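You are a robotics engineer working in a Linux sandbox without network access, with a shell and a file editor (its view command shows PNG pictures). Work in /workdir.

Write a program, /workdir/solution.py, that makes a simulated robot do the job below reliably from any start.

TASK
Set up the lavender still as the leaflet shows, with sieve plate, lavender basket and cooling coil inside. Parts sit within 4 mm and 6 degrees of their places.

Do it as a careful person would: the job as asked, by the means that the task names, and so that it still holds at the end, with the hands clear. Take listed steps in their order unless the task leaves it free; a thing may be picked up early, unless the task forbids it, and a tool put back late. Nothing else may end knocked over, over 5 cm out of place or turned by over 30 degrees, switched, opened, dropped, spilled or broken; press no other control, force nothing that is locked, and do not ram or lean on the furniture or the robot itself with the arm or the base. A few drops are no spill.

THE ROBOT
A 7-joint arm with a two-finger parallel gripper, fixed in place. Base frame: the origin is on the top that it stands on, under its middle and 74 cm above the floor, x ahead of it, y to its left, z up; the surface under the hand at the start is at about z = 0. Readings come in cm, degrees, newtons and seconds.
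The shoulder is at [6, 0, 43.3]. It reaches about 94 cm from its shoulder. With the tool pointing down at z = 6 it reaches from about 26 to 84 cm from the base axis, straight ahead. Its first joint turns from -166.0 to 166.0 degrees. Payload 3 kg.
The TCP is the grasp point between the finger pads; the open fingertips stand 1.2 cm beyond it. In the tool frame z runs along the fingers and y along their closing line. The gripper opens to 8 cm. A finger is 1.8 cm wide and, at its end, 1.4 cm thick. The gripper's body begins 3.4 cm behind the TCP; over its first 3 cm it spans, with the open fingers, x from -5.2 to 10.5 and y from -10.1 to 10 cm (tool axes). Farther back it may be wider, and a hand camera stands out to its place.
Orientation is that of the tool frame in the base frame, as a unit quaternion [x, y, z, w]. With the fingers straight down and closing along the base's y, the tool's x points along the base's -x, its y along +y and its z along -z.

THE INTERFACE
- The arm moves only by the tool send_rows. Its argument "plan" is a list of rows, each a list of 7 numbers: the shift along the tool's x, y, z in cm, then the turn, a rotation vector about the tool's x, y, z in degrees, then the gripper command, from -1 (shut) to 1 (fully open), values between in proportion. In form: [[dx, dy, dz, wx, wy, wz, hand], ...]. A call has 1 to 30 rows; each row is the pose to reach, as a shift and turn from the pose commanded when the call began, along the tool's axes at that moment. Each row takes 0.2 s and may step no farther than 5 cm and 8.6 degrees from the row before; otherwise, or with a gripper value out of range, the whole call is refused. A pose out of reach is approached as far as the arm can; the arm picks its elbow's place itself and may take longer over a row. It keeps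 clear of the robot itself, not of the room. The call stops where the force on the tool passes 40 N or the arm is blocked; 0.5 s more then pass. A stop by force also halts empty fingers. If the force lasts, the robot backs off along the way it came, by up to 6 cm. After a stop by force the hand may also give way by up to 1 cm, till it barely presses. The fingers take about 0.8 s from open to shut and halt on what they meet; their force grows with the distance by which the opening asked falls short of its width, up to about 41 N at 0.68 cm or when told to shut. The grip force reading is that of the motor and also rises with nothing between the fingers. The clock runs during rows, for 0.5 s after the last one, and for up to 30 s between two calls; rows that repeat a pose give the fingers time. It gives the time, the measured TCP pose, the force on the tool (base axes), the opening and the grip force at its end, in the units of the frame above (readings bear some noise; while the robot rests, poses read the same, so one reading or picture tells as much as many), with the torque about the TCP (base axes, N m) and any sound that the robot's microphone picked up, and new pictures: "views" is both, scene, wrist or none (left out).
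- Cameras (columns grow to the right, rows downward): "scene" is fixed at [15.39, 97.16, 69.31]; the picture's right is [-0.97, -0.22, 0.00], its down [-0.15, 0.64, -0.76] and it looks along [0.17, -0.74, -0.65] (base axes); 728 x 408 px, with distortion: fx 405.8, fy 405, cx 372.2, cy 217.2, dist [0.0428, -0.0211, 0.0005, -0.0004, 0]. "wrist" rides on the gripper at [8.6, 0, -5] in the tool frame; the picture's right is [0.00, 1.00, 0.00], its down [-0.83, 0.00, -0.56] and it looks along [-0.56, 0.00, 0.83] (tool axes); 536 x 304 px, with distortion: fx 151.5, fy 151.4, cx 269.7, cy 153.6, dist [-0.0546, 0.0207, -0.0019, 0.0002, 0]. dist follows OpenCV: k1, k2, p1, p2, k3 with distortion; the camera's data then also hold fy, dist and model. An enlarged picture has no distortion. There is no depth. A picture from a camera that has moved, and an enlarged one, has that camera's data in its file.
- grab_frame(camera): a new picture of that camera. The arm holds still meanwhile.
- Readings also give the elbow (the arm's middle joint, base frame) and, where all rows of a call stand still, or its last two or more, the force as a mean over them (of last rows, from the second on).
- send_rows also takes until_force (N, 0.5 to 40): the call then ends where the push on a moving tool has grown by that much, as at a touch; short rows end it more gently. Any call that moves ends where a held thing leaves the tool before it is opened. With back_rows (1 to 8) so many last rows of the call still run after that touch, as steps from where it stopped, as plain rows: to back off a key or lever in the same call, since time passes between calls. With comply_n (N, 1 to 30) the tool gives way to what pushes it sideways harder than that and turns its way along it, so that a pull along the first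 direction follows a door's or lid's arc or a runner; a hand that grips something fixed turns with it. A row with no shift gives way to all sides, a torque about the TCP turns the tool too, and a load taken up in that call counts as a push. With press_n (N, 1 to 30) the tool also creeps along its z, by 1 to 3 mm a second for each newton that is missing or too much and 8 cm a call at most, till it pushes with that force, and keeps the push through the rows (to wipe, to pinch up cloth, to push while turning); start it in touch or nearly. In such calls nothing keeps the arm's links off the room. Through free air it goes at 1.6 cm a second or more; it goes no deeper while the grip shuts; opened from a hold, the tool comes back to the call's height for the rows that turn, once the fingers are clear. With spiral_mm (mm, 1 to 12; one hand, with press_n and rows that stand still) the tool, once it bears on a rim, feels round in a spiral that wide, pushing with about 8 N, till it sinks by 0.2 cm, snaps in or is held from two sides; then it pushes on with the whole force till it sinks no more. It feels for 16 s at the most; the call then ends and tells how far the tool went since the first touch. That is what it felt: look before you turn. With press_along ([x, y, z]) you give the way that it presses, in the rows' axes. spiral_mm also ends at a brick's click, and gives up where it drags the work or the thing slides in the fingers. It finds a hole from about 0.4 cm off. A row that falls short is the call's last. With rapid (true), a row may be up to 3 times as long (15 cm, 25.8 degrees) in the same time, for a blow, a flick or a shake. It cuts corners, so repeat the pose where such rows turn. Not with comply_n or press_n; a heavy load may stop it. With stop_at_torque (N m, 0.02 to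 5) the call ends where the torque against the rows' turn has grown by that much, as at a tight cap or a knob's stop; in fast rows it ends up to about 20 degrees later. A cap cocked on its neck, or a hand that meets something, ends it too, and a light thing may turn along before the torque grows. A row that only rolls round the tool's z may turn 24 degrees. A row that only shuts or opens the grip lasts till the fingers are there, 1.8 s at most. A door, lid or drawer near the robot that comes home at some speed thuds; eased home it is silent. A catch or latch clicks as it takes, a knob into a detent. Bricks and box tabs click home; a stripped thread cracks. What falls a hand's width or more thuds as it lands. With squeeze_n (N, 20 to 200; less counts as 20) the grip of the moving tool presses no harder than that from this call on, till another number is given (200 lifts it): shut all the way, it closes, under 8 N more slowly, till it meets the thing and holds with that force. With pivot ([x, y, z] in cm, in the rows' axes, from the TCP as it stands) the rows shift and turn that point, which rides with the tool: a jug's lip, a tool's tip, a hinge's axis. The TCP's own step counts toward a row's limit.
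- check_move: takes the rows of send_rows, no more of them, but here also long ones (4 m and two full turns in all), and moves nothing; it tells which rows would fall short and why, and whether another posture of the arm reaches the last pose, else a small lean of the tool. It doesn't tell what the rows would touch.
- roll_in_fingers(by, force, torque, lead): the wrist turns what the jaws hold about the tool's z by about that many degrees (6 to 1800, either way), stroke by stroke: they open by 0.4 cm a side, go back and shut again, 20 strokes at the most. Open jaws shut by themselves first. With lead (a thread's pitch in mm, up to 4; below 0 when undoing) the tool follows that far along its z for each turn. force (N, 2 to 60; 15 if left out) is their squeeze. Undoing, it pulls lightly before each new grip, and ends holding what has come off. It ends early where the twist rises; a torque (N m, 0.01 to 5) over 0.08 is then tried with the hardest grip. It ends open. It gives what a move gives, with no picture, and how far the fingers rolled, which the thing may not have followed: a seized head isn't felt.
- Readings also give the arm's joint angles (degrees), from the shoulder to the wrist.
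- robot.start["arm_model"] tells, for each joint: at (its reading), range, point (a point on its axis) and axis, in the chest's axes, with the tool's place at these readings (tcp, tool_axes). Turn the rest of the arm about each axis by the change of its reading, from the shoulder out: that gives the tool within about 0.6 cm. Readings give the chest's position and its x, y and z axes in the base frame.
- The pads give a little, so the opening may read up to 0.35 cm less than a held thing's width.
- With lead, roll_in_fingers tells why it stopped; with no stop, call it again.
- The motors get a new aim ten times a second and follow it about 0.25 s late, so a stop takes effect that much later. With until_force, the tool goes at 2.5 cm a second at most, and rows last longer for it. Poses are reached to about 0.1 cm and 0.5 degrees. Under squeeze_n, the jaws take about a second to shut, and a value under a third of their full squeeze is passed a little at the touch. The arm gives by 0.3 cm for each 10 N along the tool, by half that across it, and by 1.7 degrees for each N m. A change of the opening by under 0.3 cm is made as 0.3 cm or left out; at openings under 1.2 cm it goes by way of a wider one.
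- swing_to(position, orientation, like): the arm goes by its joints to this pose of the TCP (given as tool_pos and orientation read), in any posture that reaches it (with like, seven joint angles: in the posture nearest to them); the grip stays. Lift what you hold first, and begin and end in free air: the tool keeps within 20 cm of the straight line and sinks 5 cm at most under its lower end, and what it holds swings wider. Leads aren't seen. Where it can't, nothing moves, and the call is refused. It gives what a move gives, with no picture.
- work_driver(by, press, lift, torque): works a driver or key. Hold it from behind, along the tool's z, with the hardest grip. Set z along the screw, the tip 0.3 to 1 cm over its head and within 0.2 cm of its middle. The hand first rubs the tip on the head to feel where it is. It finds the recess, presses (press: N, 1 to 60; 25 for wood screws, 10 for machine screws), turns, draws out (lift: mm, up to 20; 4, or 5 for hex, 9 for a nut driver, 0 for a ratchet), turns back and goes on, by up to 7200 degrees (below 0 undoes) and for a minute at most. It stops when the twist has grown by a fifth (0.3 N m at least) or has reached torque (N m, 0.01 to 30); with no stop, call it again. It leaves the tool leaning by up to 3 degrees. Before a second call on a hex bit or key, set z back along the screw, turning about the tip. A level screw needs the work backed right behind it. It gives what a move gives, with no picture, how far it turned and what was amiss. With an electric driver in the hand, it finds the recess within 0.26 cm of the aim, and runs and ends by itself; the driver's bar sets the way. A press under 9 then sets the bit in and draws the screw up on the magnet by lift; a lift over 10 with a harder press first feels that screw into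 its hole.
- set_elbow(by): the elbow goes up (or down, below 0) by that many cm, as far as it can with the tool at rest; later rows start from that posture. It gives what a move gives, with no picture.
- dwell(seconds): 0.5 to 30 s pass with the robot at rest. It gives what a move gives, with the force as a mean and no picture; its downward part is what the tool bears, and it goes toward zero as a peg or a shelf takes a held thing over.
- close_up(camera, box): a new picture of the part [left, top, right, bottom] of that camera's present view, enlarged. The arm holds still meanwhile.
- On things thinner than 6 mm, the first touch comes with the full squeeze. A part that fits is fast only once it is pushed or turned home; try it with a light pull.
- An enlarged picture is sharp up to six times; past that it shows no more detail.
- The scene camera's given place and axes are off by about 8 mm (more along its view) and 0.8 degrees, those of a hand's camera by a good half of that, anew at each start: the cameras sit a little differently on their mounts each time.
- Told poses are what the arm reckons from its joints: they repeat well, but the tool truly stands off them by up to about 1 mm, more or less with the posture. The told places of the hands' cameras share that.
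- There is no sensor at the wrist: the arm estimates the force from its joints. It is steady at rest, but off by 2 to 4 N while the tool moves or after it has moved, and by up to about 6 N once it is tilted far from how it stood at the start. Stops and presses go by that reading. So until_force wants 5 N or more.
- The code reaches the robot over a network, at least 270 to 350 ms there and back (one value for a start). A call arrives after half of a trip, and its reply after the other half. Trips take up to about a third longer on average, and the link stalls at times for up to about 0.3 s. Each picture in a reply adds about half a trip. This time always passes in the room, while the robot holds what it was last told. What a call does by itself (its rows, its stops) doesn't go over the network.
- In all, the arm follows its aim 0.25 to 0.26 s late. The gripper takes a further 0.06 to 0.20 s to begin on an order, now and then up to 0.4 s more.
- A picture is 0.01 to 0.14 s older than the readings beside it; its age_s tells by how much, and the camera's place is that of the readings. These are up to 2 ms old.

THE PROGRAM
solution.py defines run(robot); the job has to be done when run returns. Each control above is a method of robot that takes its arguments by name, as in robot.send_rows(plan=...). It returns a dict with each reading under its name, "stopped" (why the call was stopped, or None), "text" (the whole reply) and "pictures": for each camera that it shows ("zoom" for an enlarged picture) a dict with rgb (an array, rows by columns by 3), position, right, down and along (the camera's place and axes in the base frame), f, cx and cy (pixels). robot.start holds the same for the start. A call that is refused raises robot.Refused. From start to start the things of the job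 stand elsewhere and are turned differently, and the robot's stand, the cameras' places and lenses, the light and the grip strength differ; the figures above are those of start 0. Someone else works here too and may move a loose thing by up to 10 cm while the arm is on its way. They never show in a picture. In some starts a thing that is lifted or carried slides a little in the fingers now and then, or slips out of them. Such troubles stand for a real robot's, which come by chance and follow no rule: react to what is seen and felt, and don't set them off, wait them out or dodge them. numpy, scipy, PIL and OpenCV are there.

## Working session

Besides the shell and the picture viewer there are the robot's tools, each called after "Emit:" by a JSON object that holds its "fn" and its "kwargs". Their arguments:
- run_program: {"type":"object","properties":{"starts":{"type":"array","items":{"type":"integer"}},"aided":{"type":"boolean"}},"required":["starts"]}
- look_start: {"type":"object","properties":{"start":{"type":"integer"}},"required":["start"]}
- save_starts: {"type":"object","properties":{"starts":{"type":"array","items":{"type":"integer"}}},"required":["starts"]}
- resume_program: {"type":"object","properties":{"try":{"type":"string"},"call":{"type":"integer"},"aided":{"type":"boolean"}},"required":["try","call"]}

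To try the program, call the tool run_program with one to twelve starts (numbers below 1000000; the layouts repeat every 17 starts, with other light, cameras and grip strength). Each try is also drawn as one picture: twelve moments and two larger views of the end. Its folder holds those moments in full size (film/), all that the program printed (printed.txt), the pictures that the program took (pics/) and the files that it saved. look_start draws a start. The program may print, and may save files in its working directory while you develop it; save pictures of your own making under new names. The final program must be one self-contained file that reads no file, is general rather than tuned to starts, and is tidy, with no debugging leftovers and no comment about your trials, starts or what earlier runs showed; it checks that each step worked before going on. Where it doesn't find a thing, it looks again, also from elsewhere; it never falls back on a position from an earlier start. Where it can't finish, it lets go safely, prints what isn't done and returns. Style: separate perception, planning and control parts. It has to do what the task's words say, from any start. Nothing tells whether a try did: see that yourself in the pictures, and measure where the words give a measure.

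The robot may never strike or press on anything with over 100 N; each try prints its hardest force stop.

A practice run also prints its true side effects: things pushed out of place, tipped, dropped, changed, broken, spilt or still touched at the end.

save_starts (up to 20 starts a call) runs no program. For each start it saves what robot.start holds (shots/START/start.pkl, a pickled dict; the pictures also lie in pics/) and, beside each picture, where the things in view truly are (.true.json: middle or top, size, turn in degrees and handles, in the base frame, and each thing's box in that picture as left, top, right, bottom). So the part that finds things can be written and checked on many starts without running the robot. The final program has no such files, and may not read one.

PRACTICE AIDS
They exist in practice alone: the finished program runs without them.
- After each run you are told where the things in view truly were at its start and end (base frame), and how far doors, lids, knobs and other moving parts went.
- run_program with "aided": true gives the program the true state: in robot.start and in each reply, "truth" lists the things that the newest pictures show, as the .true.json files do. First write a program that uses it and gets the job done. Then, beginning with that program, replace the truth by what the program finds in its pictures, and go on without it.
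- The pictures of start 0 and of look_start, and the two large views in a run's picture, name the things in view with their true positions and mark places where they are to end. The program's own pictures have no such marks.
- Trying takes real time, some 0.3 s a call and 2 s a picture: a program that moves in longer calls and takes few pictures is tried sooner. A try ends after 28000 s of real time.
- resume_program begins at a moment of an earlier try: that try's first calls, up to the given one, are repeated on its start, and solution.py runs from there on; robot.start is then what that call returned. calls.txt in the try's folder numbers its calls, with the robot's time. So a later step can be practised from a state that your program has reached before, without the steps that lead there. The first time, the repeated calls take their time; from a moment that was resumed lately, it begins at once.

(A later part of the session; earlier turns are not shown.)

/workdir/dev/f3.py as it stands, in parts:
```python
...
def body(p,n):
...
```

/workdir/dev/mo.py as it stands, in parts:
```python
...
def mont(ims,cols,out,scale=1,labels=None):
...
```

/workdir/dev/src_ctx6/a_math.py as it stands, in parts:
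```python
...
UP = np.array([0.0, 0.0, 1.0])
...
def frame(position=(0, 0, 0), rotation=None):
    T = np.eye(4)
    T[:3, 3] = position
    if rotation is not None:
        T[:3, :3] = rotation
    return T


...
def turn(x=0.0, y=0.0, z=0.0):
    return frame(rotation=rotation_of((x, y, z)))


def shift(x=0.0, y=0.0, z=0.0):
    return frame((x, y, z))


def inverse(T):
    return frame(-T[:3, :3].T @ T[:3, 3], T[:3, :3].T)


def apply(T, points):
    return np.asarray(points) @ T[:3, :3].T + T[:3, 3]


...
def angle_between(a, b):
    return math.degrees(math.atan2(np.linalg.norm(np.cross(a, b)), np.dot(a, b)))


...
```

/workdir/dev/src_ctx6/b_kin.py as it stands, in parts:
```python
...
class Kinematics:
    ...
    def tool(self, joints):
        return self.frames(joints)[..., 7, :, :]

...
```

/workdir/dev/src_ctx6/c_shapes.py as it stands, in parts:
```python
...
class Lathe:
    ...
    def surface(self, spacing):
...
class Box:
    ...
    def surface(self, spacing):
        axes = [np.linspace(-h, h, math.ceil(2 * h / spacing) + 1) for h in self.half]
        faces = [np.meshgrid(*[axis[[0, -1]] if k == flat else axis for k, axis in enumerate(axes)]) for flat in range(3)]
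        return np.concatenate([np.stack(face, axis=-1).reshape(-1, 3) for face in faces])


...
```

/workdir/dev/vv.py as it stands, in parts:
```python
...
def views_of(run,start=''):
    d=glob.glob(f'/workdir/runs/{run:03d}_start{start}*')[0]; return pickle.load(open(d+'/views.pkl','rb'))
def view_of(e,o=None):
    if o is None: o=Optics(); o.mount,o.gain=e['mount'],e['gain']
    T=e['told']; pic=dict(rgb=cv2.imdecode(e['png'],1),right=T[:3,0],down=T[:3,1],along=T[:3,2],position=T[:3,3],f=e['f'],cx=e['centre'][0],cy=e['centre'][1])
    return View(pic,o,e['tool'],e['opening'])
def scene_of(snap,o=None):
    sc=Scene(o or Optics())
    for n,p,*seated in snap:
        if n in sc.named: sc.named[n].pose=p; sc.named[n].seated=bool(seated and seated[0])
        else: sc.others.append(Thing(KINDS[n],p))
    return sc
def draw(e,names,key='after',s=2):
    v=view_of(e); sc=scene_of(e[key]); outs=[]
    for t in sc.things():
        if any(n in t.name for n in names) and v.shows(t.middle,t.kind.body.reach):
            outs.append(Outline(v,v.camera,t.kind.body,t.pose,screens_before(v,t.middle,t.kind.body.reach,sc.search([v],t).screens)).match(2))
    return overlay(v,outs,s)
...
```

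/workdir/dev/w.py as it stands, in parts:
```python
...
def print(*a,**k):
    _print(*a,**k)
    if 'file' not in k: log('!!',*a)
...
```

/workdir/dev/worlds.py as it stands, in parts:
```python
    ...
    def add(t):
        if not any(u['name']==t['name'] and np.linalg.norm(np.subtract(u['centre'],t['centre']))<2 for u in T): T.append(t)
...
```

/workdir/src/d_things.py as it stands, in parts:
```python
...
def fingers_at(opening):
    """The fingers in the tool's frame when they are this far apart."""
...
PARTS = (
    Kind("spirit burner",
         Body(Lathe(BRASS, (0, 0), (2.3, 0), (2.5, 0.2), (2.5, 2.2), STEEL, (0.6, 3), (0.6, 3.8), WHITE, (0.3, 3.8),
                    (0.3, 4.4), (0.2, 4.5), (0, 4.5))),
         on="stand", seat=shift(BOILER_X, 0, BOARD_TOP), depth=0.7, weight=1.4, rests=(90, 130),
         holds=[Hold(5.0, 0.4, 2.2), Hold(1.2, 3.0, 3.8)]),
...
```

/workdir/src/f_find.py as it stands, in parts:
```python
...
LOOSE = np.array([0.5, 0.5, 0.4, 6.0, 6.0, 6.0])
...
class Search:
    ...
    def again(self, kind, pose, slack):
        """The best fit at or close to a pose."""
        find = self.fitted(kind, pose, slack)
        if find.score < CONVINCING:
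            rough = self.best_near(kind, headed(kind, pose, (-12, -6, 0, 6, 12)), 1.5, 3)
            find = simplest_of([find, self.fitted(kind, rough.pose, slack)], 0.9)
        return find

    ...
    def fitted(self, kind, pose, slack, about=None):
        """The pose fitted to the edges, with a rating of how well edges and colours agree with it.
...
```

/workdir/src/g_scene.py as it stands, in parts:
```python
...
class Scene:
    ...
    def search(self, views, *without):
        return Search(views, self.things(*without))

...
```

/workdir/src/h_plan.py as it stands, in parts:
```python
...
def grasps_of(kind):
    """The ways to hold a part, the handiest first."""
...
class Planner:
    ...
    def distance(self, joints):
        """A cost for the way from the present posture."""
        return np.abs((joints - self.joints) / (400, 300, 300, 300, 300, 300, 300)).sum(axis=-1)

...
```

```bash
cd /workdir && sed -n 122,140p runs/024_start12/log.txt | cut -c1-230; sed -n 262,267p runs/024_start12/calls.txt | cut -c1-300; echo; sed -n 24,38p runs/024_start11/log.txt | cut -c1-230; grep -n "stop" runs/024_start2/log.txt | grep -v touch; cat dev/vv.py
```

```text
 245  313s     support short column 50 err[-0.13 -0.26 -0.03] tilt 0.0/0
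 245  313s   held [62, 67, 67, 68, 50] shift [ 0.01 -0.15 -0.06] [0. 0. 0.] err[-0.02 -0.2  -0.05] tilt 0.1/0 toseat [0.01 0.06 1.73] 0.1 w2.20 F [ 0.2 -1.  -0.8]
 246  317s   stop send_rows stopped in row 9: touch; t [1.3, -1.6, 0.3] [27.81, 32.2, 27.74]
 247  318s   held [65, 65, 65, 65] shift [ 0.01 -0.15 -0.06] [0. 0. 0.] err[ 0.02 -0.32 -0.02] tilt 0.0/0 toseat [ 0.05 -0.07 -0.04] 0.0 w2.20 F [ 1.3 -1.6  0.3]
 251  324s   sits [65, 74, 75] err[ 0.02 -0.33  0.02] tilt 0.0/0 rel [ 0.04 -0.07  0.  ]
 251  324s ===== blue flask
 251  327s  plan blue flask c8.9(1.1 7.5) grasp [0.   0.   4.36] w 2.3 tilts 8 8 open 4.3 3.5 depth 0.0 0.7 3s
 257  333s     refit blue flask s0.57 err[-0.1  -0.05  0.  ] tilt 0.0/0
 260  336s     refit blue flask s0.55 err[-0.09 -0.15  0.  ] tilt 0.0/0
 264  339s   stop send_rows stopped in row 1: the force on the tool passed its limit at  [0.1, -1.2, 4.3] [24.34, -23.38, 4.72]
 267  344s   held [24, 33, 37, 38, 39] shift [-0.01 -0.05 -0.34] [-0.  1.  0.] err[-0.1  -0.12  0.  ] tilt 1.2/1 toseat [ -2.61 -39.97   1.8 ] 1.2 w2.16 F [ 0.2 -0.4 -1.4]
 267  345s  insert blue flask c7.9 [27.41 16.08  2.2 ] tilt 7 [  39.    8.  -18.  157. -139.  -11.  103.]
 271  356s REFUSED swing_to it found no way there; nothing [-22.  -2. -13. 158. -85.   2. -78.] [  10.   -3.  -17.  159. -118.   -6.   16.]
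 274  361s REFUSED swing_to it found no way there; nothing [  -3.   -2.   -5.  159. -117.   -6.   15.] [  36.   -3.  -17.  160. -150.  -14.  108.]
 278  368s     support stand 53 err[ 0.06 -0.12  0.  ] tilt 0.0/0 yaw-0.3
 278  368s   held [35, 51, 51, 52, 53] shift [-0.02  0.04 -0.33] [-0.  1.  0.] err[ 0.02 -0.17  0.02] tilt 0.9/1 toseat [ 0.08 -0.03 10.83] 0.9 w2.16 F [ 0.4 -0.2 -1.8]
 284  378s     support stand 53 err[ 0.02 -0.19  0.  ] tilt 0.0/0 yaw-0.4
 284  378s   held [22, 24, 23, 22, 53] shift [-0.02  0.04 -0.33] [-0.  1.  0.] err[ 0.04 -0.23  0.01] tilt 0.4/0 toseat [0.05 0.06 1.4 ] 0.4 w2.16 F [ 1.4 -1.5 -1.6]
 285  381s   stop send_rows stopped in row 8: touch; t [0.8, -1.3, -0.6] [27.34, 16.12, 6.93]
262 393.7 s check_move
263 395.5 s send_rows
264 396.9 s send_rows
265 398.7 s send_rows
266 400.5 s send_rows
267 400.8 s close_up

  43   94s      lavender plant [ 63.36 -25.35   5.15] err[ -0.34   0.15 -10.75] tilt 0.0/0
  43   94s ===== spirit burner
  43   96s  plan spirit burner c9.3(2.1 5.5) grasp [0.   0.   1.89] w 5.0 tilts 15 15 open 7.0 6.2 depth 0.0 0.7 2s
  49  102s     refit spirit burner s0.71 err[ 0.   -0.22 -0.05] tilt 0.0/0
  52  106s     refit spirit burner s0.67 err[ 0.04 -0.21 -0.05] tilt 0.0/0
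  58  111s   held [32, 65, 65, 64] shift [ 0.06 -0.12 -0.01] [-0.  0.  0.] err[ 0.11 -0.21  0.07] tilt 0.4/0 toseat [-23.89  13.04   2.12] 0.4 w4.95 F [-1.9 -0.6 -1.8]
  58  111s  insert spirit burner c4.7 [28.69 15.15  2.2 ] tilt 15 [  49.   12.  -11.  165.   40.   19. -180.]
  62  117s     support stand 47 err[ 0.03 -0.01  0.  ] tilt 0.1/0 yaw0.3
  62  117s   held [39, 62, 63, 63, 47] shift [-0.13 -0.12  0.11] [-0.  0.  0.] err[-0.01 -0.07  0.05] tilt 0.2/0 toseat [ 0.15 -0.07  8.19] 0.2 w4.95 F [-0.9 -0.8  0.7]
  68  124s     support stand 40 err[ 0.01 -0.03  0.  ] tilt 0.1/0 yaw0.3
  68  124s   held [48, 41, 42, 41, 40] shift [-0.13 -0.12  0.11] [-0.  0.  0.] err[-0.   -0.11 -0.01] tilt 0.3/0 toseat [-0.03  0.02  1.44] 0.3 w4.95 F [-0.1  0.5  0.2]
  69  126s   stop send_rows stopped in row 8: the force on the tool passed its limit at  [-0.8, -0.2, -0.6] [28.49, 15.2, 4.25]
  70  127s   held [46, 42, 46, 46] shift [-0.13 -0.12  0.11] [-0.  0.  0.] err[-0.06 -0.12  0.08] tilt 0.2/0 toseat [0.02 0.01 0.22] 0.1 w4.95 F [-0.8 -0.2 -0.6]
  74  131s   sits [46, 66, 65] err[-0.08 -0.03 -0.04] tilt 0.0/0 rel [-0.1  -0.01  0.  ]
  74  131s ===== large ring
123: 253  377s   stop send_rows stopped in row 1: the force on the tool passed its limit at  [0.0, 4.5, -1.7] [14.29, -14.71, 4.81]
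193: 408  641s   stop swing_to the held thing left the tool; the commanded pose is now the  [-0.7, 2.2, -0.6] [33.26, -29.18, 18.67]
from worlds import *
KINDS['wall']=WALL
def views_of(run,start=''):
    d=glob.glob(f'/workdir/runs/{run:03d}_start{start}*')[0]; return pickle.load(open(d+'/views.pkl','rb'))
def view_of(e,o=None):
    if o is None: o=Optics(); o.mount,o.gain=e['mount'],e['gain']
    T=e['told']; pic=dict(rgb=cv2.imdecode(e['png'],1),right=T[:3,0],down=T[:3,1],along=T[:3,2],position=T[:3,3],f=e['f'],cx=e['centre'][0],cy=e['centre'][1])
    return View(pic,o,e['tool'],e['opening'])
def scene_of(snap,o=None):
    sc=Scene(o or Optics())
    for n,p,*seated in snap:
        if n in sc.named: sc.named[n].pose=p; sc.named[n].seated=bool(seated and seated[0])
        else: sc.others.append(Thing(KINDS[n],p))
    return sc
def draw(e,names,key='after',s=2):
    v=view_of(e); sc=scene_of(e[key]); outs=[]
    for t in sc.things():
        if any(n in t.name for n in names) and v.shows(t.middle,t.kind.body.reach):
            outs.append(Outline(v,v.camera,t.kind.body,t.pose,screens_before(v,t.middle,t.kind.body.reach,sc.search([v],t).screens)).match(2))
    return overlay(v,outs,s)
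if __name__=='__main__':
    run,start=(sys.argv[1].split(':')+[''])[:2]; V={e['n']:e for e in views_of(int(run),start)}
    ns=[int(x) for x in sys.argv[3:]]; names=sys.argv[2].split(',')
    mont([draw(V[n],names) for n in ns],2 if len(ns)>1 else 1,'/workdir/v/a.png',1 if len(ns)<2 else 0.62,ns)
```

```bash
cd /workdir && cat src/f_find.py
```

```text
# ======================================================================
# Perception: finding things in pictures
# ======================================================================

Find = namedtuple("Find", "score kind pose")
FAINT, PLAUSIBLE, CONVINCING = 0.15, 0.3, 0.5
SECTOR = 130.0  # the work lies within this angle of straight ahead

# How far a pose may be off, along and about x, y and z.
RESTING = np.array([0.5, 0.5, 0.003, 0.02, 0.02, 6.0])
LYING = np.array([0.5, 0.5, 0.1, 3.0, 3.0, 6.0])
SEATED = np.array([0.2, 0.2, 0.003, 0.05, 0.05, 2.0])
FIXED = np.full(6, 1e-4)
SLID = np.array([0.4, 0.15, 0.4, 0.01, 0.01, 0.01])
SWUNG = np.array([0.4, 0.15, 0.4, 0.01, 8.0, 0.01])
HELD = np.array([0.4, 0.15, 0.4, 3.0, 8.0, 3.0])
SPUN = np.array([0.01, 0.01, 0.01, 0.01, 0.01, 3.0])
LOOSE = np.array([0.5, 0.5, 0.4, 6.0, 6.0, 6.0])


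def slack_at_rest(pose):
    return RESTING if abs(pose[2, 2]) > 0.999 else LYING


def patches(body, eye, count=11):
    """Points on a body as seen from `eye` and their materials; then points on rays that just miss it."""
    axes = swing(UP, body.middle - eye)
    seen = (body.corners - eye) @ axes
    flat = seen[:, :2] / np.maximum(seen[:, 2:], 0.5)
    spread = np.linspace(-0.5, 0.5, count)
    grid = np.stack(np.meshgrid(spread, spread), axis=-1).reshape(-1, 2)
    grid = (flat.min(axis=0) + flat.max(axis=0)) / 2 + 1.35 * np.ptp(flat, axis=0) * grid
    rays = np.column_stack([grid, np.ones(len(grid))]) @ axes.T
    reach, materials = body.cast(eye, rays)
    hit = np.isfinite(reach)
    beside = cv2.dilate(hit.reshape(count, count).astype(np.uint8), np.ones((3, 3))).ravel().astype(bool) & ~hit
    around = eye + rays[beside] * np.linalg.norm(body.middle - eye)
    return eye + rays[hit] * reach[hit, None], materials[hit], around


def screens_before(view, point, reach, screens):
    """The fingers, and those of the (body, pose) pairs that may hide some of the ball round a point."""
    lens = view.camera[:3, 3]
    found = [(view.fingers, view.tool)]
    for body, pose in screens:
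        middle = apply(pose, body.middle)
        share = np.clip((middle - lens) @ (point - lens) / np.sum((point - lens) ** 2), 0, 1)
        if np.linalg.norm(lens + share * (point - lens) - middle) < body.reach + share * reach:
            found.append((body, pose))
    return found


def overlap(a, b):
    """Whether two finds or things claim the same piece of the table."""
    a, b = (cv2.convexHull(apply(x.pose, x.kind.body.corners)[:, :2].astype(np.float32)) for x in (a, b))
    return cv2.intersectConvexConvex(a, b)[0] > 0.25 * min(cv2.contourArea(a), cv2.contourArea(b))


def needle_in(view, pose, height):
    """The heading, in its own frame, of the red needle on a part's top; None if the view does not show it."""
    line = np.arange(-1.3, 1.31, 0.04)
    grid = np.stack(np.meshgrid(line, line, [height]), axis=-1)[:, :, 0]
    inside = np.hypot(grid[..., 0], grid[..., 1]) < 1.3
    colours, spots = view.sample(view.pixels(apply(pose, grid)))[inside], grid[inside][:, :2]
    redness = (colours[:, 0] - colours[:, 1:].mean(axis=1)) / (colours.mean(axis=1) + 1)
    redness -= np.median(redness)
    if redness.max() < 0.06 or unit(apply(inverse(pose), view.camera[:3, 3]) - UP * height)[2] < 0.2:
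        return None
    weights = np.maximum(redness - redness.max() / 3, 0)
    middle = np.average(spots, axis=0, weights=weights)
    spreads, axes = np.linalg.eigh(np.cov(spots.T, aweights=weights, ddof=0))
    along = axes[:, 1] @ middle
    if spreads[0] < 0.1 ** 2 and 0.17 ** 2 < spreads[1] < 0.35 ** 2 and 0.35 < abs(along) < 0.8:
        return heading(axes[:, 1] * along)
    return None


def dial_turned(kind, pose, views):
    """The pose turned so that the needle lies as the sharpest view shows it."""
    for view in sorted(views, key=lambda view: -view.scale_at(pose[:3, 3])):
        needle = needle_in(view, pose, kind.body.bounds[1][2])
        if needle is not None:
            return pose @ turn(z=needle - kind.dial)
    return pose


def cube(half, step, axes):
    """Offsets `step` apart that reach `half` along those of x, y and z that are marked in `axes`."""
    line = np.arange(-half, half + step, step)
    return np.stack(np.meshgrid(*[line if wanted else [0.0] for wanted in axes]), axis=-1).reshape(-1, 3)


def ground_under(point, things):
    """The height of the table or of the board under a point."""
    for thing in things:
        if thing.kind in (STAND, PARTS_BOARD):
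            board = thing.kind.body.shapes[0]
            if np.all(np.abs(apply(inverse(thing.pose @ board.at), point)[:2]) < board.half[:2]):
                return BOARD_TOP
    return 0.0


class Search:
    """Looks for things in a set of views, among the things that are known."""

    def __init__(self, views, known):
        self.views, self.known = views, known
        self.screens = [(PLINTH, np.eye(4))] + [(t.kind.body, t.pose) for t in known if t.kind is not WALL]

    def masks(self):
        return {view: view.uncovered([(view.fingers, view.tool), *self.screens]) for view in self.views}

    def best_views(self, point, reach, count):
        """The views that show the most of the ball round a point."""
        probes = point + reach * np.array([(0, 0, 0), *map(level, range(0, 360, 60))])
        rated = []
        for view in self.views:
            if view.shows(point, reach):
                column, row = np.clip(view.pixels(probes), 0, view.size - 1).astype(int).T
                rated.append((np.mean(self.masks[view][row, column]) * view.scale_at(point) ** 0.5, view))
        return [view for share, view in sorted(rated, key=lambda entry: -entry[0])[:count] if share > 0]

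    def promise(self, kind, spot, half):
        """How much of the kind's colours and of clear edges shows round a spot, up to 1."""
        shares = []
        for view in self.best_views(spot, half, 2):
            (x, y), scale = view.pixels(spot).astype(int), view.scale_at(spot)
            span, size = int(scale * (half + kind.body.reach / 3)), scale * np.sort(np.ptp(kind.body.bounds, axis=0))
            window = np.s_[max(y - span, 0):max(y + span, 0), max(x - span, 0):max(x + span, 0)]
            mask = self.masks[view][window]
            coloured = np.sum(np.max([view.likeness[m][window] for m in kind.colours], axis=0) * mask > 128)
            edged = np.sum((view.tensor[0][window] + view.tensor[2][window]) * mask > 25 ** 2)
            shares.append(min(coloured / (0.25 * size[1] * size[2]), edged / (8 * size[2]), 1))
        return np.mean(shares) if shares else 0.0

    def scores(self, kind, pose, views, offsets, step):
        """How well the kind matches at the pose when shifted by each of the offsets, which are `step` apart."""
        sums, counts = np.zeros((3, len(offsets))), np.zeros((3, len(offsets)))
        for view in views:
            relative, mask = inverse(view.camera) @ pose, self.masks[view]
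            eye = inverse(relative)[:3, 3]
            points, tangents = kind.body.edges(eye, kind.body.reach / 5)
            along = view.project(apply(relative, points + 0.01 * tangents)) - view.project(apply(relative, points))
            direction = np.arctan2(along[:, 0], -along[:, 1]) / np.pi * EDGE_DIRECTIONS
            surface, materials, around = patches(kind.body, eye)
            groups = ((points, len(COLOURS) + direction.round().astype(int) % EDGE_DIRECTIONS),
                      (surface, materials), (around, np.full(len(around), TABLE)))
            layers = view.layers(int(0.5 * step * view.scale_at(apply(pose, kind.body.middle))))
            shifts = (offsets @ view.camera[:3, :3]).astype(np.float32)
            for k, (spots, layer) in enumerate(groups):
                x, y, z = apply(relative, spots).astype(np.float32).T[:, :, None] + shifts.T[:, None]
                z = view.f / np.maximum(z, 1)
                column = np.clip(x * z + np.float32(view.centre[0] + 0.5), 0, view.size[0] - 1).astype(np.int32)
                row = np.clip(y * z + np.float32(view.centre[1] + 0.5), 0, view.size[1] - 1).astype(np.int32)
                index = row * view.size[0] + column
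                seen = mask.take(index)
                sums[k] += np.sum(layers.take(index + layer[:, None] * mask.size) * seen, axis=0) / max(len(spots), 1)
                counts[k] += np.sum(seen, axis=0) / max(len(spots), 1)
        edges, surface, around = sums / 255 / (counts + 0.15)
        return edges * surface * (0.5 + 0.5 * around)

    def best_near(self, kind, poses, half, view_count):
        """The best match when the kind is slid up to `half` from these poses, which share their middle."""
        step = np.clip(kind.body.reach / 14, 0.3, 1.5)
        offsets = cube(half, step, (1, 1, 0))
        views = self.best_views(apply(poses[0], kind.body.middle), max(half, kind.body.reach / 2), view_count)
        return self.best_shifts(kind, poses, views, offsets, step)[0]

    def vacant(self, find):
        """Whether a thing can be there: parts may lie on the boards, and nothing is behind the wall."""
        for thing in self.known:
            if thing.kind is WALL:
                if apply(inverse(thing.pose) @ find.pose, find.kind.body.middle)[1] > WALL.body.middle[1] + 2:
                    return False
            elif not (find.kind.on and thing.kind in (STAND, PARTS_BOARD)) and overlap(find, thing):
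                return False
        corners = apply(find.pose, find.kind.body.corners)
        return not find.kind.on or abs(corners[:, 2].min() - ground_under(corners.mean(axis=0), self.known)) < 1

    def cells(self, kind, centre, radius):
        """The middles of the squares round a point in which the kind may be, and half their size."""
        half = max(5.0, 0.6 * kind.body.reach)
        count = math.ceil((radius - half) / 2 / half)
        line = np.arange(-count, count + 1) * 2 * half
        spots = [np.add(centre, (x, y, 0)) for x in line for y in line if math.hypot(x, y) < radius + half / 2]
        return [spot for spot in spots if abs(heading(spot)) < SECTOR
                and self.promise(kind, spot + UP * min(kind.body.middle[2], 4), half) > 0.35], half

    def facing_robot(self, kind, radius):
        """The best match for each heading in which a big thing turns its front to the robot."""
        (spots, half), found = self.cells(kind, (0, 0, 0), radius), []
        for pose in kind.attitudes(0, 8):
            rough = [self.best_near(kind, [moved(pose, spot)], half, 2) for spot in spots if spot @ pose[:3, 1] > half]
            for find in [find for find in ranked(rough) if inverse(find.pose)[1, 3] < -25 and self.vacant(find)][:1]:
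                found.append(self.fitted(kind, find.pose, RESTING * 3))
        return ranked([self.fitted(kind, find.pose, RESTING * 3) for find in ranked(found)[:4]])

    def candidates(self, kind, tilts, centre=(0, 0, 0), radius=88.0, count=3):
        """The best matches within `radius` of a point, fitted to the edges and rated."""
        spots, half = self.cells(kind, centre, radius)
        stride = 120 if kind.period == 120 else 30
        rough = [self.best_near(kind, [moved(pose, spot) for pose in kind.attitudes(tilt, stride)], half, 2)
                 for tilt in tilts for spot in spots]
        found, seen = [], []
        for find in ranked(rough):
            middle = apply(find.pose, kind.body.middle)
            if len(found) < count and all(np.linalg.norm(middle - other) > half / 2 for other in seen) and self.vacant(find):
                seen.append(middle)
                turns = np.arange(-stride / 2, stride / 2 + 1, min(7.5, stride / 2))
                turns = [*turns, *(turns + 180 if stride == 30 else [])]
                pose = self.best_near(kind, headed(kind, find.pose, turns), half / 2, 3).pose
                found.append(self.fitted(kind, pose, slack_at_rest(pose) * max(1, kind.body.reach / 8)))
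        return ranked(found)

    def share_in_view(self, kind, pose):
        """The largest share of a thing that one of the views shows unhidden."""
        points, shares = apply(pose, kind.body.surface(kind.body.reach / 3)), [0.0]
        for view in self.views:
            screens = screens_before(view, apply(pose, kind.body.middle), kind.body.reach, self.screens)
            shares.append(np.mean([view.shows(point) for point in points] & unhidden(points, view.camera[:3, 3], screens)))
        return max(shares)

    def again(self, kind, pose, slack):
        """The best fit at or close to a pose."""
        find = self.fitted(kind, pose, slack)
        if find.score < CONVINCING:
            rough = self.best_near(kind, headed(kind, pose, (-12, -6, 0, 6, 12)), 1.5, 3)
            find = simplest_of([find, self.fitted(kind, rough.pose, slack)], 0.9)
        return find

    def tumbled(self, kind, point):
        """The best fit at any tilt, with the thing's middle within a few centimetres of a point."""
        views, offsets = self.best_views(point, kind.body.reach, 3), cube(3.0, 0.6, (1, 1, 1))
        poses = [turn(z=yaw) @ turn(x=tilt) @ turn(z=spin - yaw) for tilt in range(0, 181, 15)
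                 for yaw in np.arange(0, 360, 15 / max(math.sin(math.radians(tilt)), 0.01))
                 for spin in range(0, 1 if kind.round else kind.period, 40)]
        poses = [moved(pose, point - apply(pose, kind.body.middle)) for pose in poses]
        finds = [self.fitted(kind, find.pose, LOOSE) for find in self.best_shifts(kind, poses, views, offsets, 0.6)[:6]]
        return best_of(finds)

    def best_shifts(self, kind, poses, views, offsets, step):
        """The best match for each of the poses when it is shifted by the offsets, the best of them first."""
        scores = [self.scores(kind, pose, views, offsets, step) for pose in poses]
        return ranked([Find(row.max(), kind, moved(pose, offsets[row.argmax()])) for row, pose in zip(scores, poses)])

    def in_hand(self, kind, pose, tool, expected):
        """The fit of a held part that assumes the least movement in the fingers, if it rates nearly as the best."""
        finds = [self.fitted(kind, pose, slack, tool) for slack in (FIXED, SLID, SWUNG, HELD)]
        if best_of(finds).score < expected:
            finds.append(self.swung(kind, pose, tool))
        find = simplest_of(finds, 0.87)
        return self.respun(find) if kind.period == 120 else find

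    def respun(self, find):
        """A ring turned about its own axis till its lugs fit."""
        rough = best_of([self.fitted(find.kind, find.pose @ turn(z=a), FIXED) for a in sorted(range(-21, 22, 3), key=abs)])
        return self.fitted(find.kind, rough.pose, SPUN, rough.pose)

    def swung(self, kind, pose, tool):
        """The best fit of a held part that may have slid far between the fingers and swung about their closing line."""
        poses = [tool @ turn(y=pitch) @ inverse(tool) @ pose for pitch in range(-104, 105, 8)]
        rough = self.best_shifts(kind, poses, self.views, cube(2.1, 0.3, (1, 0, 1)) @ tool[:3, :3].T, 0.5)
        best = best_of([self.fitted(kind, find.pose, SWUNG, tool) for find in rough[:4]])
        return simplest_of([best, self.fitted(kind, best.pose, HELD, tool)], 0.87)

    def fitted(self, kind, pose, slack, about=None):
        """The pose fitted to the edges, with a rating of how well edges and colours agree with it.

        `slack` holds along and about the axes of the frame `about`, or of the base frame at the thing's middle."""
        body, middle = kind.body, apply(pose, kind.body.middle)
        about = frame(middle) if about is None else about
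        sights = [(view, screens_before(view, middle, body.reach, self.screens))
                  for view in self.views if view.shows(middle, body.reach / 2)]
        if not sights:
            return Find(0.0, kind, pose)

        def trial(values):
            return about @ nudged(np.eye(4), values) @ inverse(about) @ pose

        def sightings(values):
            return [(view, view.camera, body, trial(values), screens) for view, screens in sights]

        reach = 1.3 * max(slack[:3]) * max(view.scale_at(middle) for view, _ in sights)
        values, outlines = fit_edges(sightings, slack, [span for span in (12, 8, 5) if span < reach + 3] + [3, 2])
        found = trial(values) if kind.dial is None else dial_turned(kind, trial(values), [view for view, _ in sights])
        return Find(support_of(outlines) * colour_match(sightings(values)), kind, found)


def headed(kind, pose, turns):
    """The pose turned about the upright through its middle by each of these angles, where that would show."""
    shows = not kind.round or abs(pose[2, 2]) < 0.99
    return [nudged(pose, (0, 0, 0, 0, 0, a), kind.body.middle) for a in (turns if shows else [0])]


def ranked(finds):
    return sorted(finds, key=lambda find: -find.score)


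def best_of(finds):
    return max(finds, key=lambda find: find.score)


def simplest_of(finds, share):
    """The first of the finds that has this share of the best rating."""
    return next(find for find in finds if find.score >= share * best_of(finds).score)


def colour_match(sightings):
    """The share of the visible surface that has the colour of its material."""
    total, count = 0.0, 5
    for view, camera, body, pose, screens in sightings:
        points, materials, _ = patches(body, apply(inverse(pose), camera[:3, 3]), 19)
        points = apply(pose, points)
        keep = unhidden(points, camera[:3, 3], screens) & view.within(view.pixels(points))
        column, row = view.pixels(points[keep]).round().astype(int).T
        total, count = total + np.sum(view.likeness[materials[keep], row, column] / 255), count + np.sum(keep)
    return total / count
```

```bash
cd /workdir/dev && OMP_NUM_THREADS=1 python3 - <<'E'
from vv import *
V=views_of(24,2); print([e['n'] for e in V if 400<e['n']<450])
V={e['n']:e for e in V}
ns=[n for n in V if 409<n<=445][:10]
mont([draw(V[n],['cooler']) for n in ns],3,'/workdir/v/a.png',0.55,ns)
V={e['n']:e for e in views_of(24,11)}
ns=[n for n in V if 405<=n<=419]
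mont([draw(V[n],['swan']) for n in ns],3,'/workdir/v/b.png',0.55,ns)
E
```

```text
[402, 407, 412, 414, 417, 421, 422, 425, 431, 435, 439, 441, 445]
```

View /workdir/v/a.png

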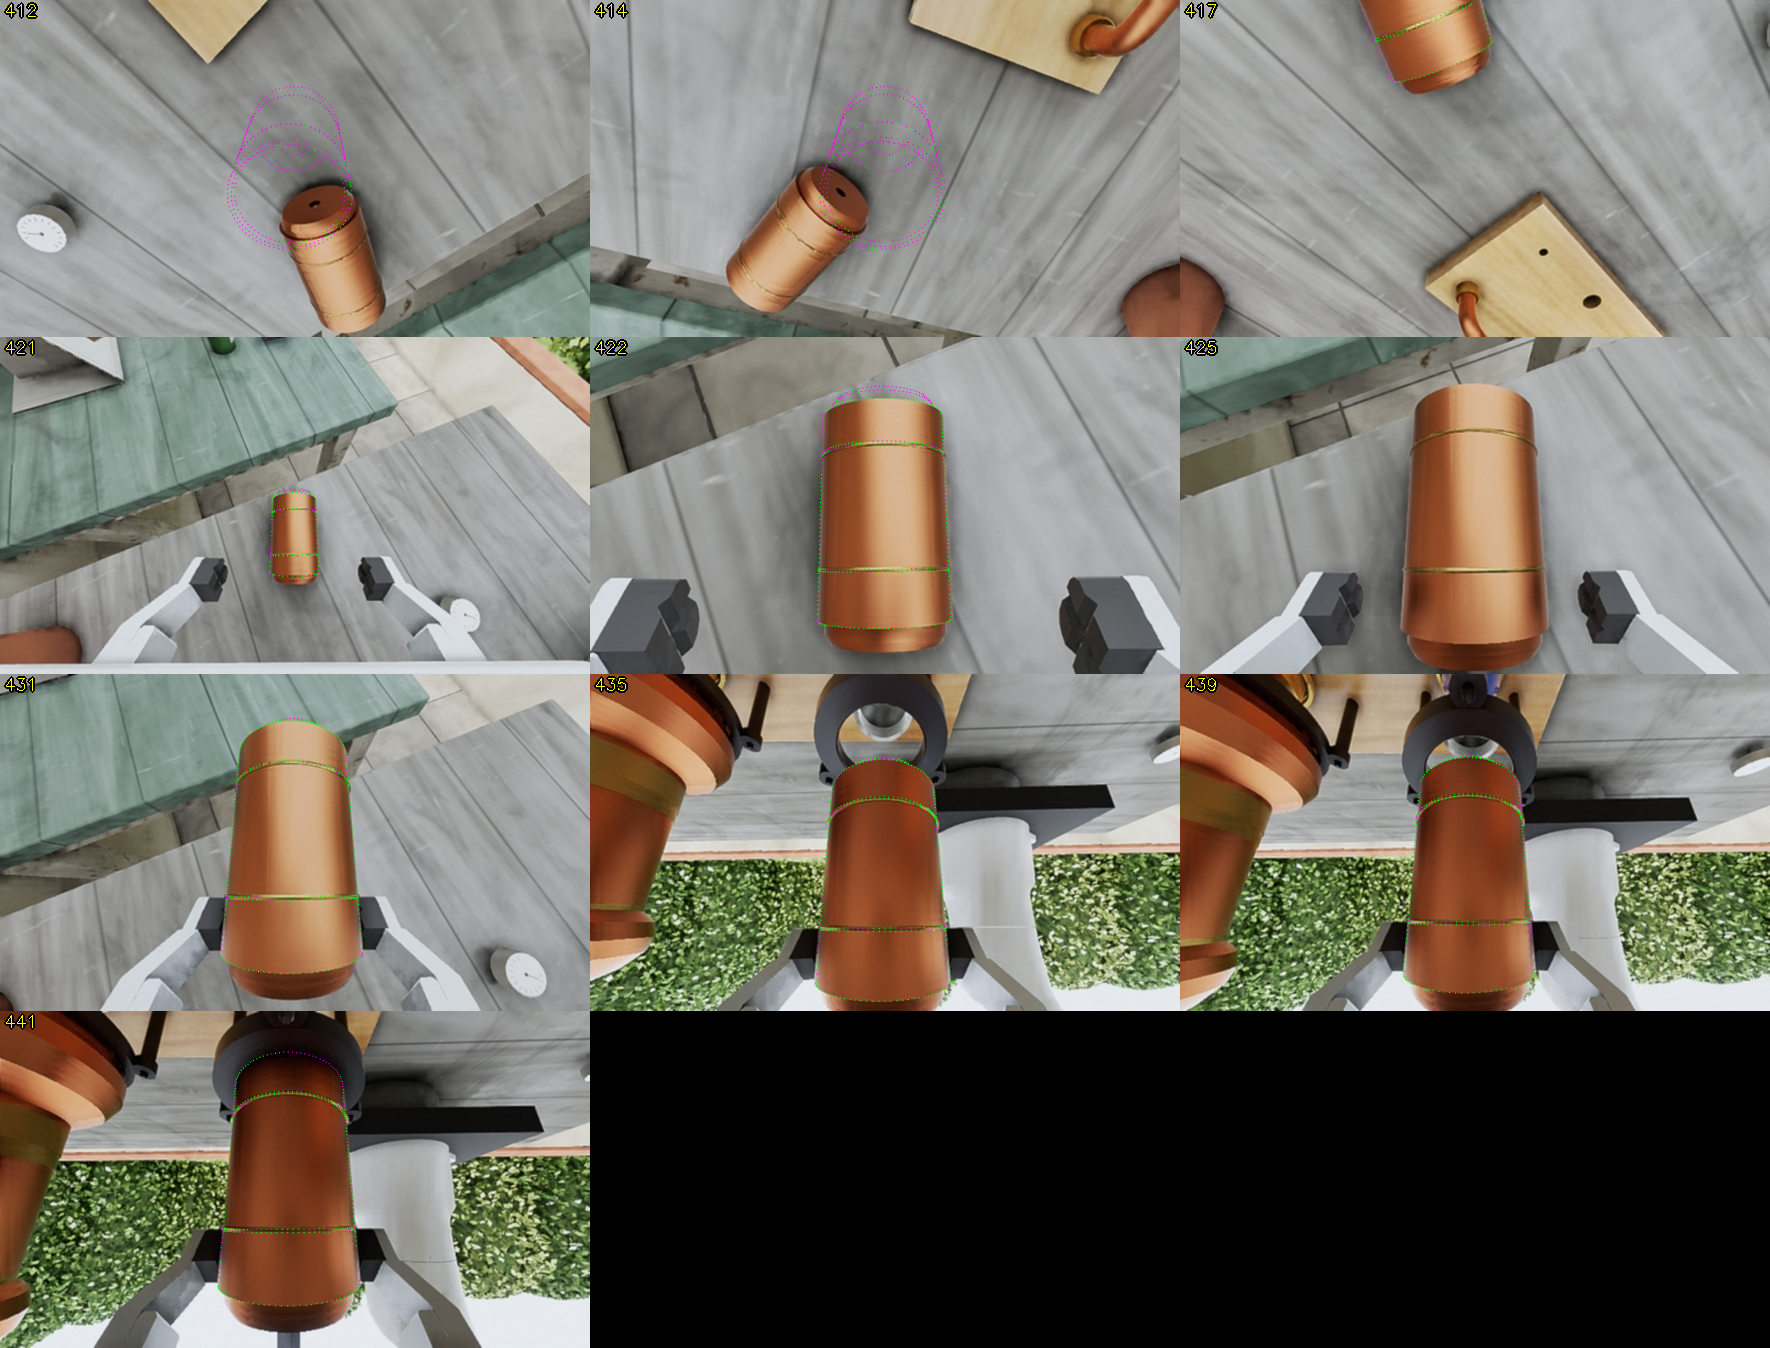

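View /workdir/v/b.png

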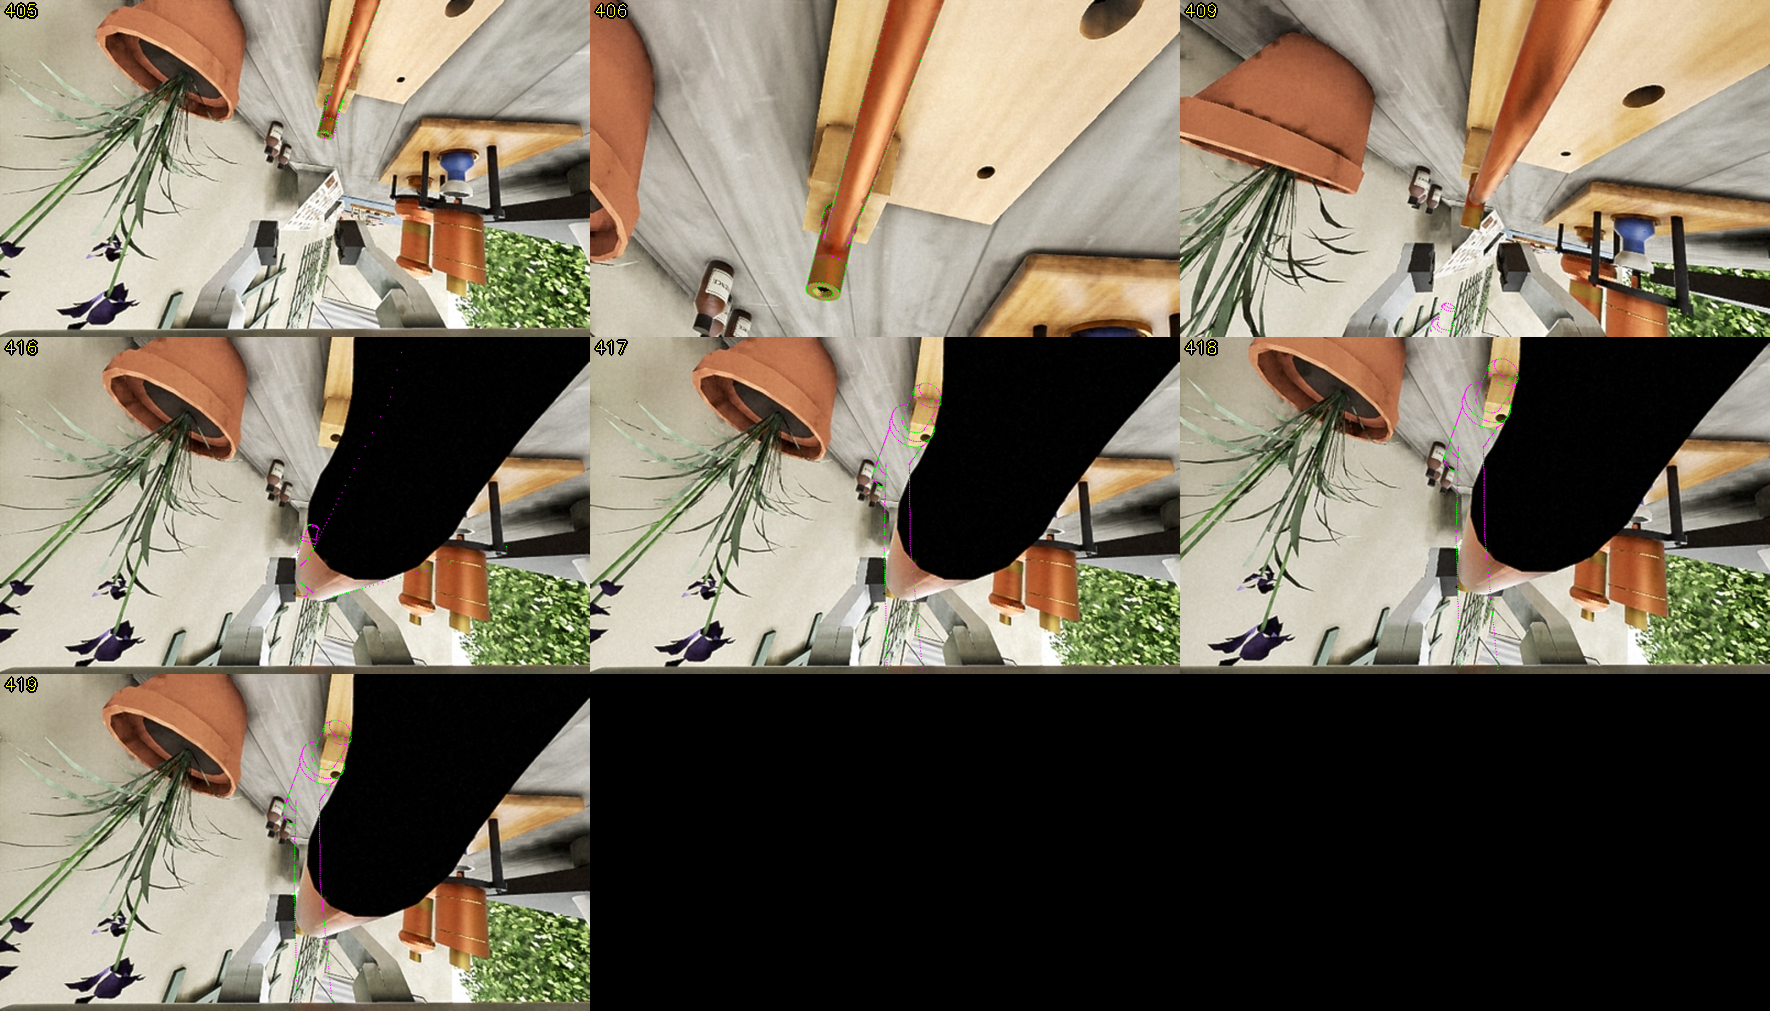

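```bash
cd /workdir/dev
grep -h "passed its limit" ../runs/02[1-4]*/log.txt | cut -c1-140; OMP_NUM_THREADS=1 python3 - <<'E'
from vv import *
V={e['n']:e for e in views_of(24,2)}
def flipped(kind,pose): return pose@frame(kind.body.middle)@turn(x=180)@frame(-kind.body.middle)
for ns in ([412,414,417],[422],[425],[431],[435],[441],[445]):
    e=V[ns[-1]]; sc=scene_of(e['after']); part=sc.named['tall cooler']
    if ns==[425]: part.pose=scene_of(V[422]['after']).named['tall cooler'].pose
    S=sc.search([view_of(V[n]) for n in ns],part); k=part.kind
    a=S.again(k,part.pose,LOOSE); out=[a.score]
    for dz in (0,-0.9,0.9):
        b=S.fitted(k,flipped(k,part.pose@shift(z=dz)),LOOSE); out.append(b.score)
    out.append(S.again(k,flipped(k,part.pose),LOOSE).score)
    print(ns,np.round(out,2))
for k in PARTS:
    G=grasps_of(k); print(k.name)
    pts=k.bulk.surface(0.12); seen=set()
    for g in G:
        t=round(angle_between(g.tool[:3,2],-UP))
        if (t,g.width) in seen or t>40: continue
        seen.add((t,g.width)); loc=apply(inverse(g.tool),pts)
        f=fingers_at(g.width+0.16); c=[f.distance(loc-UP*d).min() for d in (0,0.15)]
        print('   t%d w%.1f z%.2f c%.1f %.2f/%.2f'%(t,g.width,g.tool[2,3],g.cost,*c),end=';')
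    print()
E
```

```text
 459  666s   stop send_rows stopped in row 1: the force on the tool passed its limit at  [1.3, 0.7, 1.0] [8.53, -49.44, 4.63]
  69  126s   stop send_rows stopped in row 8: the force on the tool passed its limit at  [-0.8, -0.2, -0.6] [28.49, 15.2, 4.25]
 264  339s   stop send_rows stopped in row 1: the force on the tool passed its limit at  [0.1, -1.2, 4.3] [24.34, -23.38, 4.72]
 253  377s   stop send_rows stopped in row 1: the force on the tool passed its limit at  [0.0, 4.5, -1.7] [14.29, -14.71, 4.81]
[412, 414, 417] [0.6  0.55 0.38 0.59 0.55]
[422] [0.47 0.46 0.29 0.46 0.46]
[425] [0.56 0.38 0.31 0.45 0.51]
[431] [0.64 0.51 0.3  0.5  0.51]
[435] [0.68 0.54 0.35 0.61 0.54]
[441] [0.61 0.48 0.31 0.53 0.48]
[445] [0.48 0.36 0.33 0.48 0.36]
spirit burner
   t0 w5.0 z1.60 c0.5 0.08/0.08;   t8 w5.0 z1.61 c0.8 0.08/0.08;   t15 w5.0 z1.64 c1.0 0.08/0.08;   t22 w5.0 z1.69 c1.2 0.08/0.08;   t30 w5.0 z1.77 c1.5 0.08/0.08;   t40 w5.0 z1.82 c1.8 0.08/0.08;   t0 w1.2 z4.18 c7.2 0.02/-0.08;   t8 w1.2 z4.19 c7.4 -0.00/-0.10;   t30 w1.2 z4.35 c8.2 -0.02/-0.10;   t40 w1.2 z4.40 c8.5 -0.01/-0.06;   t15 w1.2 z4.39 c10.4 0.08/-0.01;   t22 w1.2 z4.44 c10.6 0.07/-0.02;
large ring
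   t0 w1.2 z0.40 c0.6 -0.01/-0.01;   t8 w1.2 z0.41 c0.8 -0.03/-0.03;   t15 w1.2 z0.44 c1.1 -0.04/-0.04;   t22 w1.2 z0.49 c1.3 -0.07/-0.07;   t30 w1.2 z0.57 c1.5 -0.10/-0.10;   t40 w1.2 z0.62 c1.9 -0.10/-0.14;
boiler
   t0 w5.8 z6.95 c0.0 0.02/-0.07;   t8 w5.8 z6.96 c0.3 -0.01/-0.10;   t15 w5.8 z6.99 c0.5 -0.04/-0.10;   t22 w5.8 z7.04 c0.7 -0.05/-0.11;   t30 w5.8 z7.12 c1.0 -0.01/-0.10;   t40 w5.8 z7.17 c1.3 -0.01/-0.05;
sieve plate
   t0 w1.2 z1.80 c0.2 0.09/0.09;   t8 w1.2 z1.81 c0.5 0.09/0.09;   t15 w1.2 z1.84 c0.7 0.09/0.09;   t22 w1.2 z1.89 c0.9 0.09/0.09;   t30 w1.2 z1.97 c1.2 0.09/0.09;   t40 w1.2 z2.02 c1.5 0.09/0.09;
short column
   t0 w5.7 z6.65 c0.0 0.08/0.08;   t8 w5.7 z6.66 c0.3 0.08/0.08;   t15 w5.7 z6.69 c0.5 0.08/0.08;   t22 w5.7 z6.74 c0.7 0.08/0.08;   t30 w5.7 z6.82 c1.0 0.08/0.08;   t40 w5.7 z6.87 c1.3 0.08/0.08;
lavender basket
   t0 w1.2 z6.25 c0.0 0.09/0.09;   t8 w1.2 z6.26 c0.3 0.09/0.09;   t15 w1.2 z6.29 c0.5 0.09/0.09;   t22 w1.2 z6.34 c0.7 0.09/0.09;   t30 w1.2 z6.42 c1.0 0.09/0.09;   t40 w1.2 z6.47 c1.3 0.09/0.09;   t40 w4.6 z3.62 c4.6 0.01/0.01;   t30 w4.6 z3.82 c5.0 0.01/0.01;   t0 w4.6 z3.90 c5.9 0.01/0.01;   t8 w4.6 z3.91 c6.1 0.01/0.01;   t15 w4.6 z3.94 c6.4 0.01/0.01;   t22 w4.6 z3.99 c6.6 0.01/0.01;
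onion dome
   t0 w2.1 z6.40 c0.1 0.06/-0.04;   t8 w2.1 z6.41 c0.3 0.02/-0.08;   t15 w2.1 z6.44 c0.6 -0.02/-0.11;   t22 w2.1 z6.49 c0.8 -0.03/-0.11;   t30 w2.1 z6.57 c1.1 -0.02/-0.08;   t40 w2.1 z6.37 c1.3 -0.14/-0.15;   t40 w7.1 z3.62 c8.4 0.06/0.06;   t30 w7.1 z3.82 c10.7 0.06/0.06;   t0 w7.1 z3.88 c12.8 0.07/0.06;   t8 w7.1 z3.89 c13.1 0.06/0.06;   t15 w7.1 z3.92 c13.3 0.06/0.06;   t22 w7.1 z3.97 c13.5 0.06/0.06;
blue flask
   t0 w2.3 z4.35 c0.0 -0.06/-0.13;   t8 w2.3 z4.36 c0.3 -0.06/-0.13;   t15 w2.3 z4.39 c0.5 -0.08/-0.14;   t22 w2.3 z4.44 c0.7 -0.09/-0.14;   t30 w2.3 z4.52 c1.0 -0.06/-0.13;   t40 w2.3 z4.57 c1.3 -0.06/-0.11;   t40 w4.4 z1.87 c5.7 0.08/0.08;   t30 w4.4 z2.07 c7.2 0.08/0.08;   t0 w4.4 z2.15 c8.9 0.08/0.08;   t8 w4.4 z2.16 c9.1 0.08/0.08;   t15 w4.4 z2.19 c9.4 0.08/0.08;   t22 w4.4 z2.24 c9.6 0.08/0.08;
funnel
   t0 w4.0 z3.00 c0.4 0.08/0.08;   t8 w4.0 z3.01 c0.6 0.08/0.08;   t15 w4.0 z3.04 c0.9 0.08/0.08;   t22 w4.0 z3.09 c1.1 0.08/0.08;   t30 w4.0 z3.17 c1.3 0.08/0.08;   t40 w4.0 z3.22 c1.6 0.08/0.08;   t0 w1.5 z0.55 c4.4 -0.07/-0.07;   t8 w1.5 z0.56 c4.6 -0.07/-0.07;
small ring
   t0 w1.3 z0.40 c0.6 -0.05/-0.05;   t8 w1.3 z0.41 c0.8 -0.06/-0.06;   t15 w1.3 z0.44 c1.1 -0.08/-0.08;   t22 w1.3 z0.49 c1.3 -0.12/-0.12;   t30 w1.3 z0.57 c1.5 -0.16/-0.17;   t40 w1.3 z0.62 c1.9 -0.17/-0.22;
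tall cooler
   t0 w5.8 z9.15 c0.0 0.08/0.08;   t8 w5.8 z9.16 c0.3 0.08/0.08;   t15 w5.8 z9.19 c0.5 0.08/0.08;   t22 w5.8 z9.24 c0.7 0.08/0.08;   t30 w5.8 z9.32 c1.0 0.08/0.08;   t40 w5.8 z9.37 c1.3 0.08/0.08;
cooling coil
   t0 w2.1 z13.15 c0.0 0.07/0.07;   t8 w2.1 z13.16 c0.3 0.07/0.07;   t15 w2.1 z13.19 c0.5 0.07/0.07;   t22 w2.1 z13.24 c0.7 0.07/0.07;   t30 w2.1 z13.32 c1.0 0.07/0.07;   t40 w2.1 z13.37 c1.3 0.07/0.07;
swan neck
   t0 w1.3 z7.30 c0.3 0.08/0.08;   t8 w1.3 z7.31 c0.5 0.08/0.08;   t15 w1.3 z7.34 c0.8 0.08/0.08;   t22 w1.3 z7.39 c1.0 0.08/0.08;   t17 w1.3 z7.32 c1.1 0.05/0.05;   t30 w1.3 z7.47 c1.2 0.08/0.08;   t21 w1.3 z7.35 c1.4 0.05/0.05;   t40 w1.3 z7.52 c1.6 0.08/0.08;   t26 w1.3 z7.39 c1.6 0.04/0.04;   t31 w1.3 z7.35 c1.7 0.02/0.02;   t33 w1.3 z7.47 c1.8 0.04/0.04;   t37 w1.3 z7.42 c2.2 0.01/0.01;   t0 w1.8 z9.75 c3.8 0.08/0.08;   t8 w1.8 z9.76 c4.1 0.08/0.08;   t15 w1.8 z9.79 c4.3 0.08/0.08;   t22 w1.8 z9.84 c4.6 0.08/0.07;   t30 w1.8 z9.92 c4.8 0.08/0.06;   t40 w1.8 z9.97 c5.2 0.08/0.08;
thermometer
   t0 w3.3 z2.20 c0.5 0.08/0.08;   t8 w3.3 z2.21 c0.8 0.08/0.08;   t15 w3.3 z2.24 c1.0 0.08/0.08;   t22 w3.3 z2.29 c1.2 0.08/0.08;   t30 w3.3 z2.37 c1.5 0.08/0.08;   t40 w3.3 z2.42 c1.8 0.08/0.08;
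```

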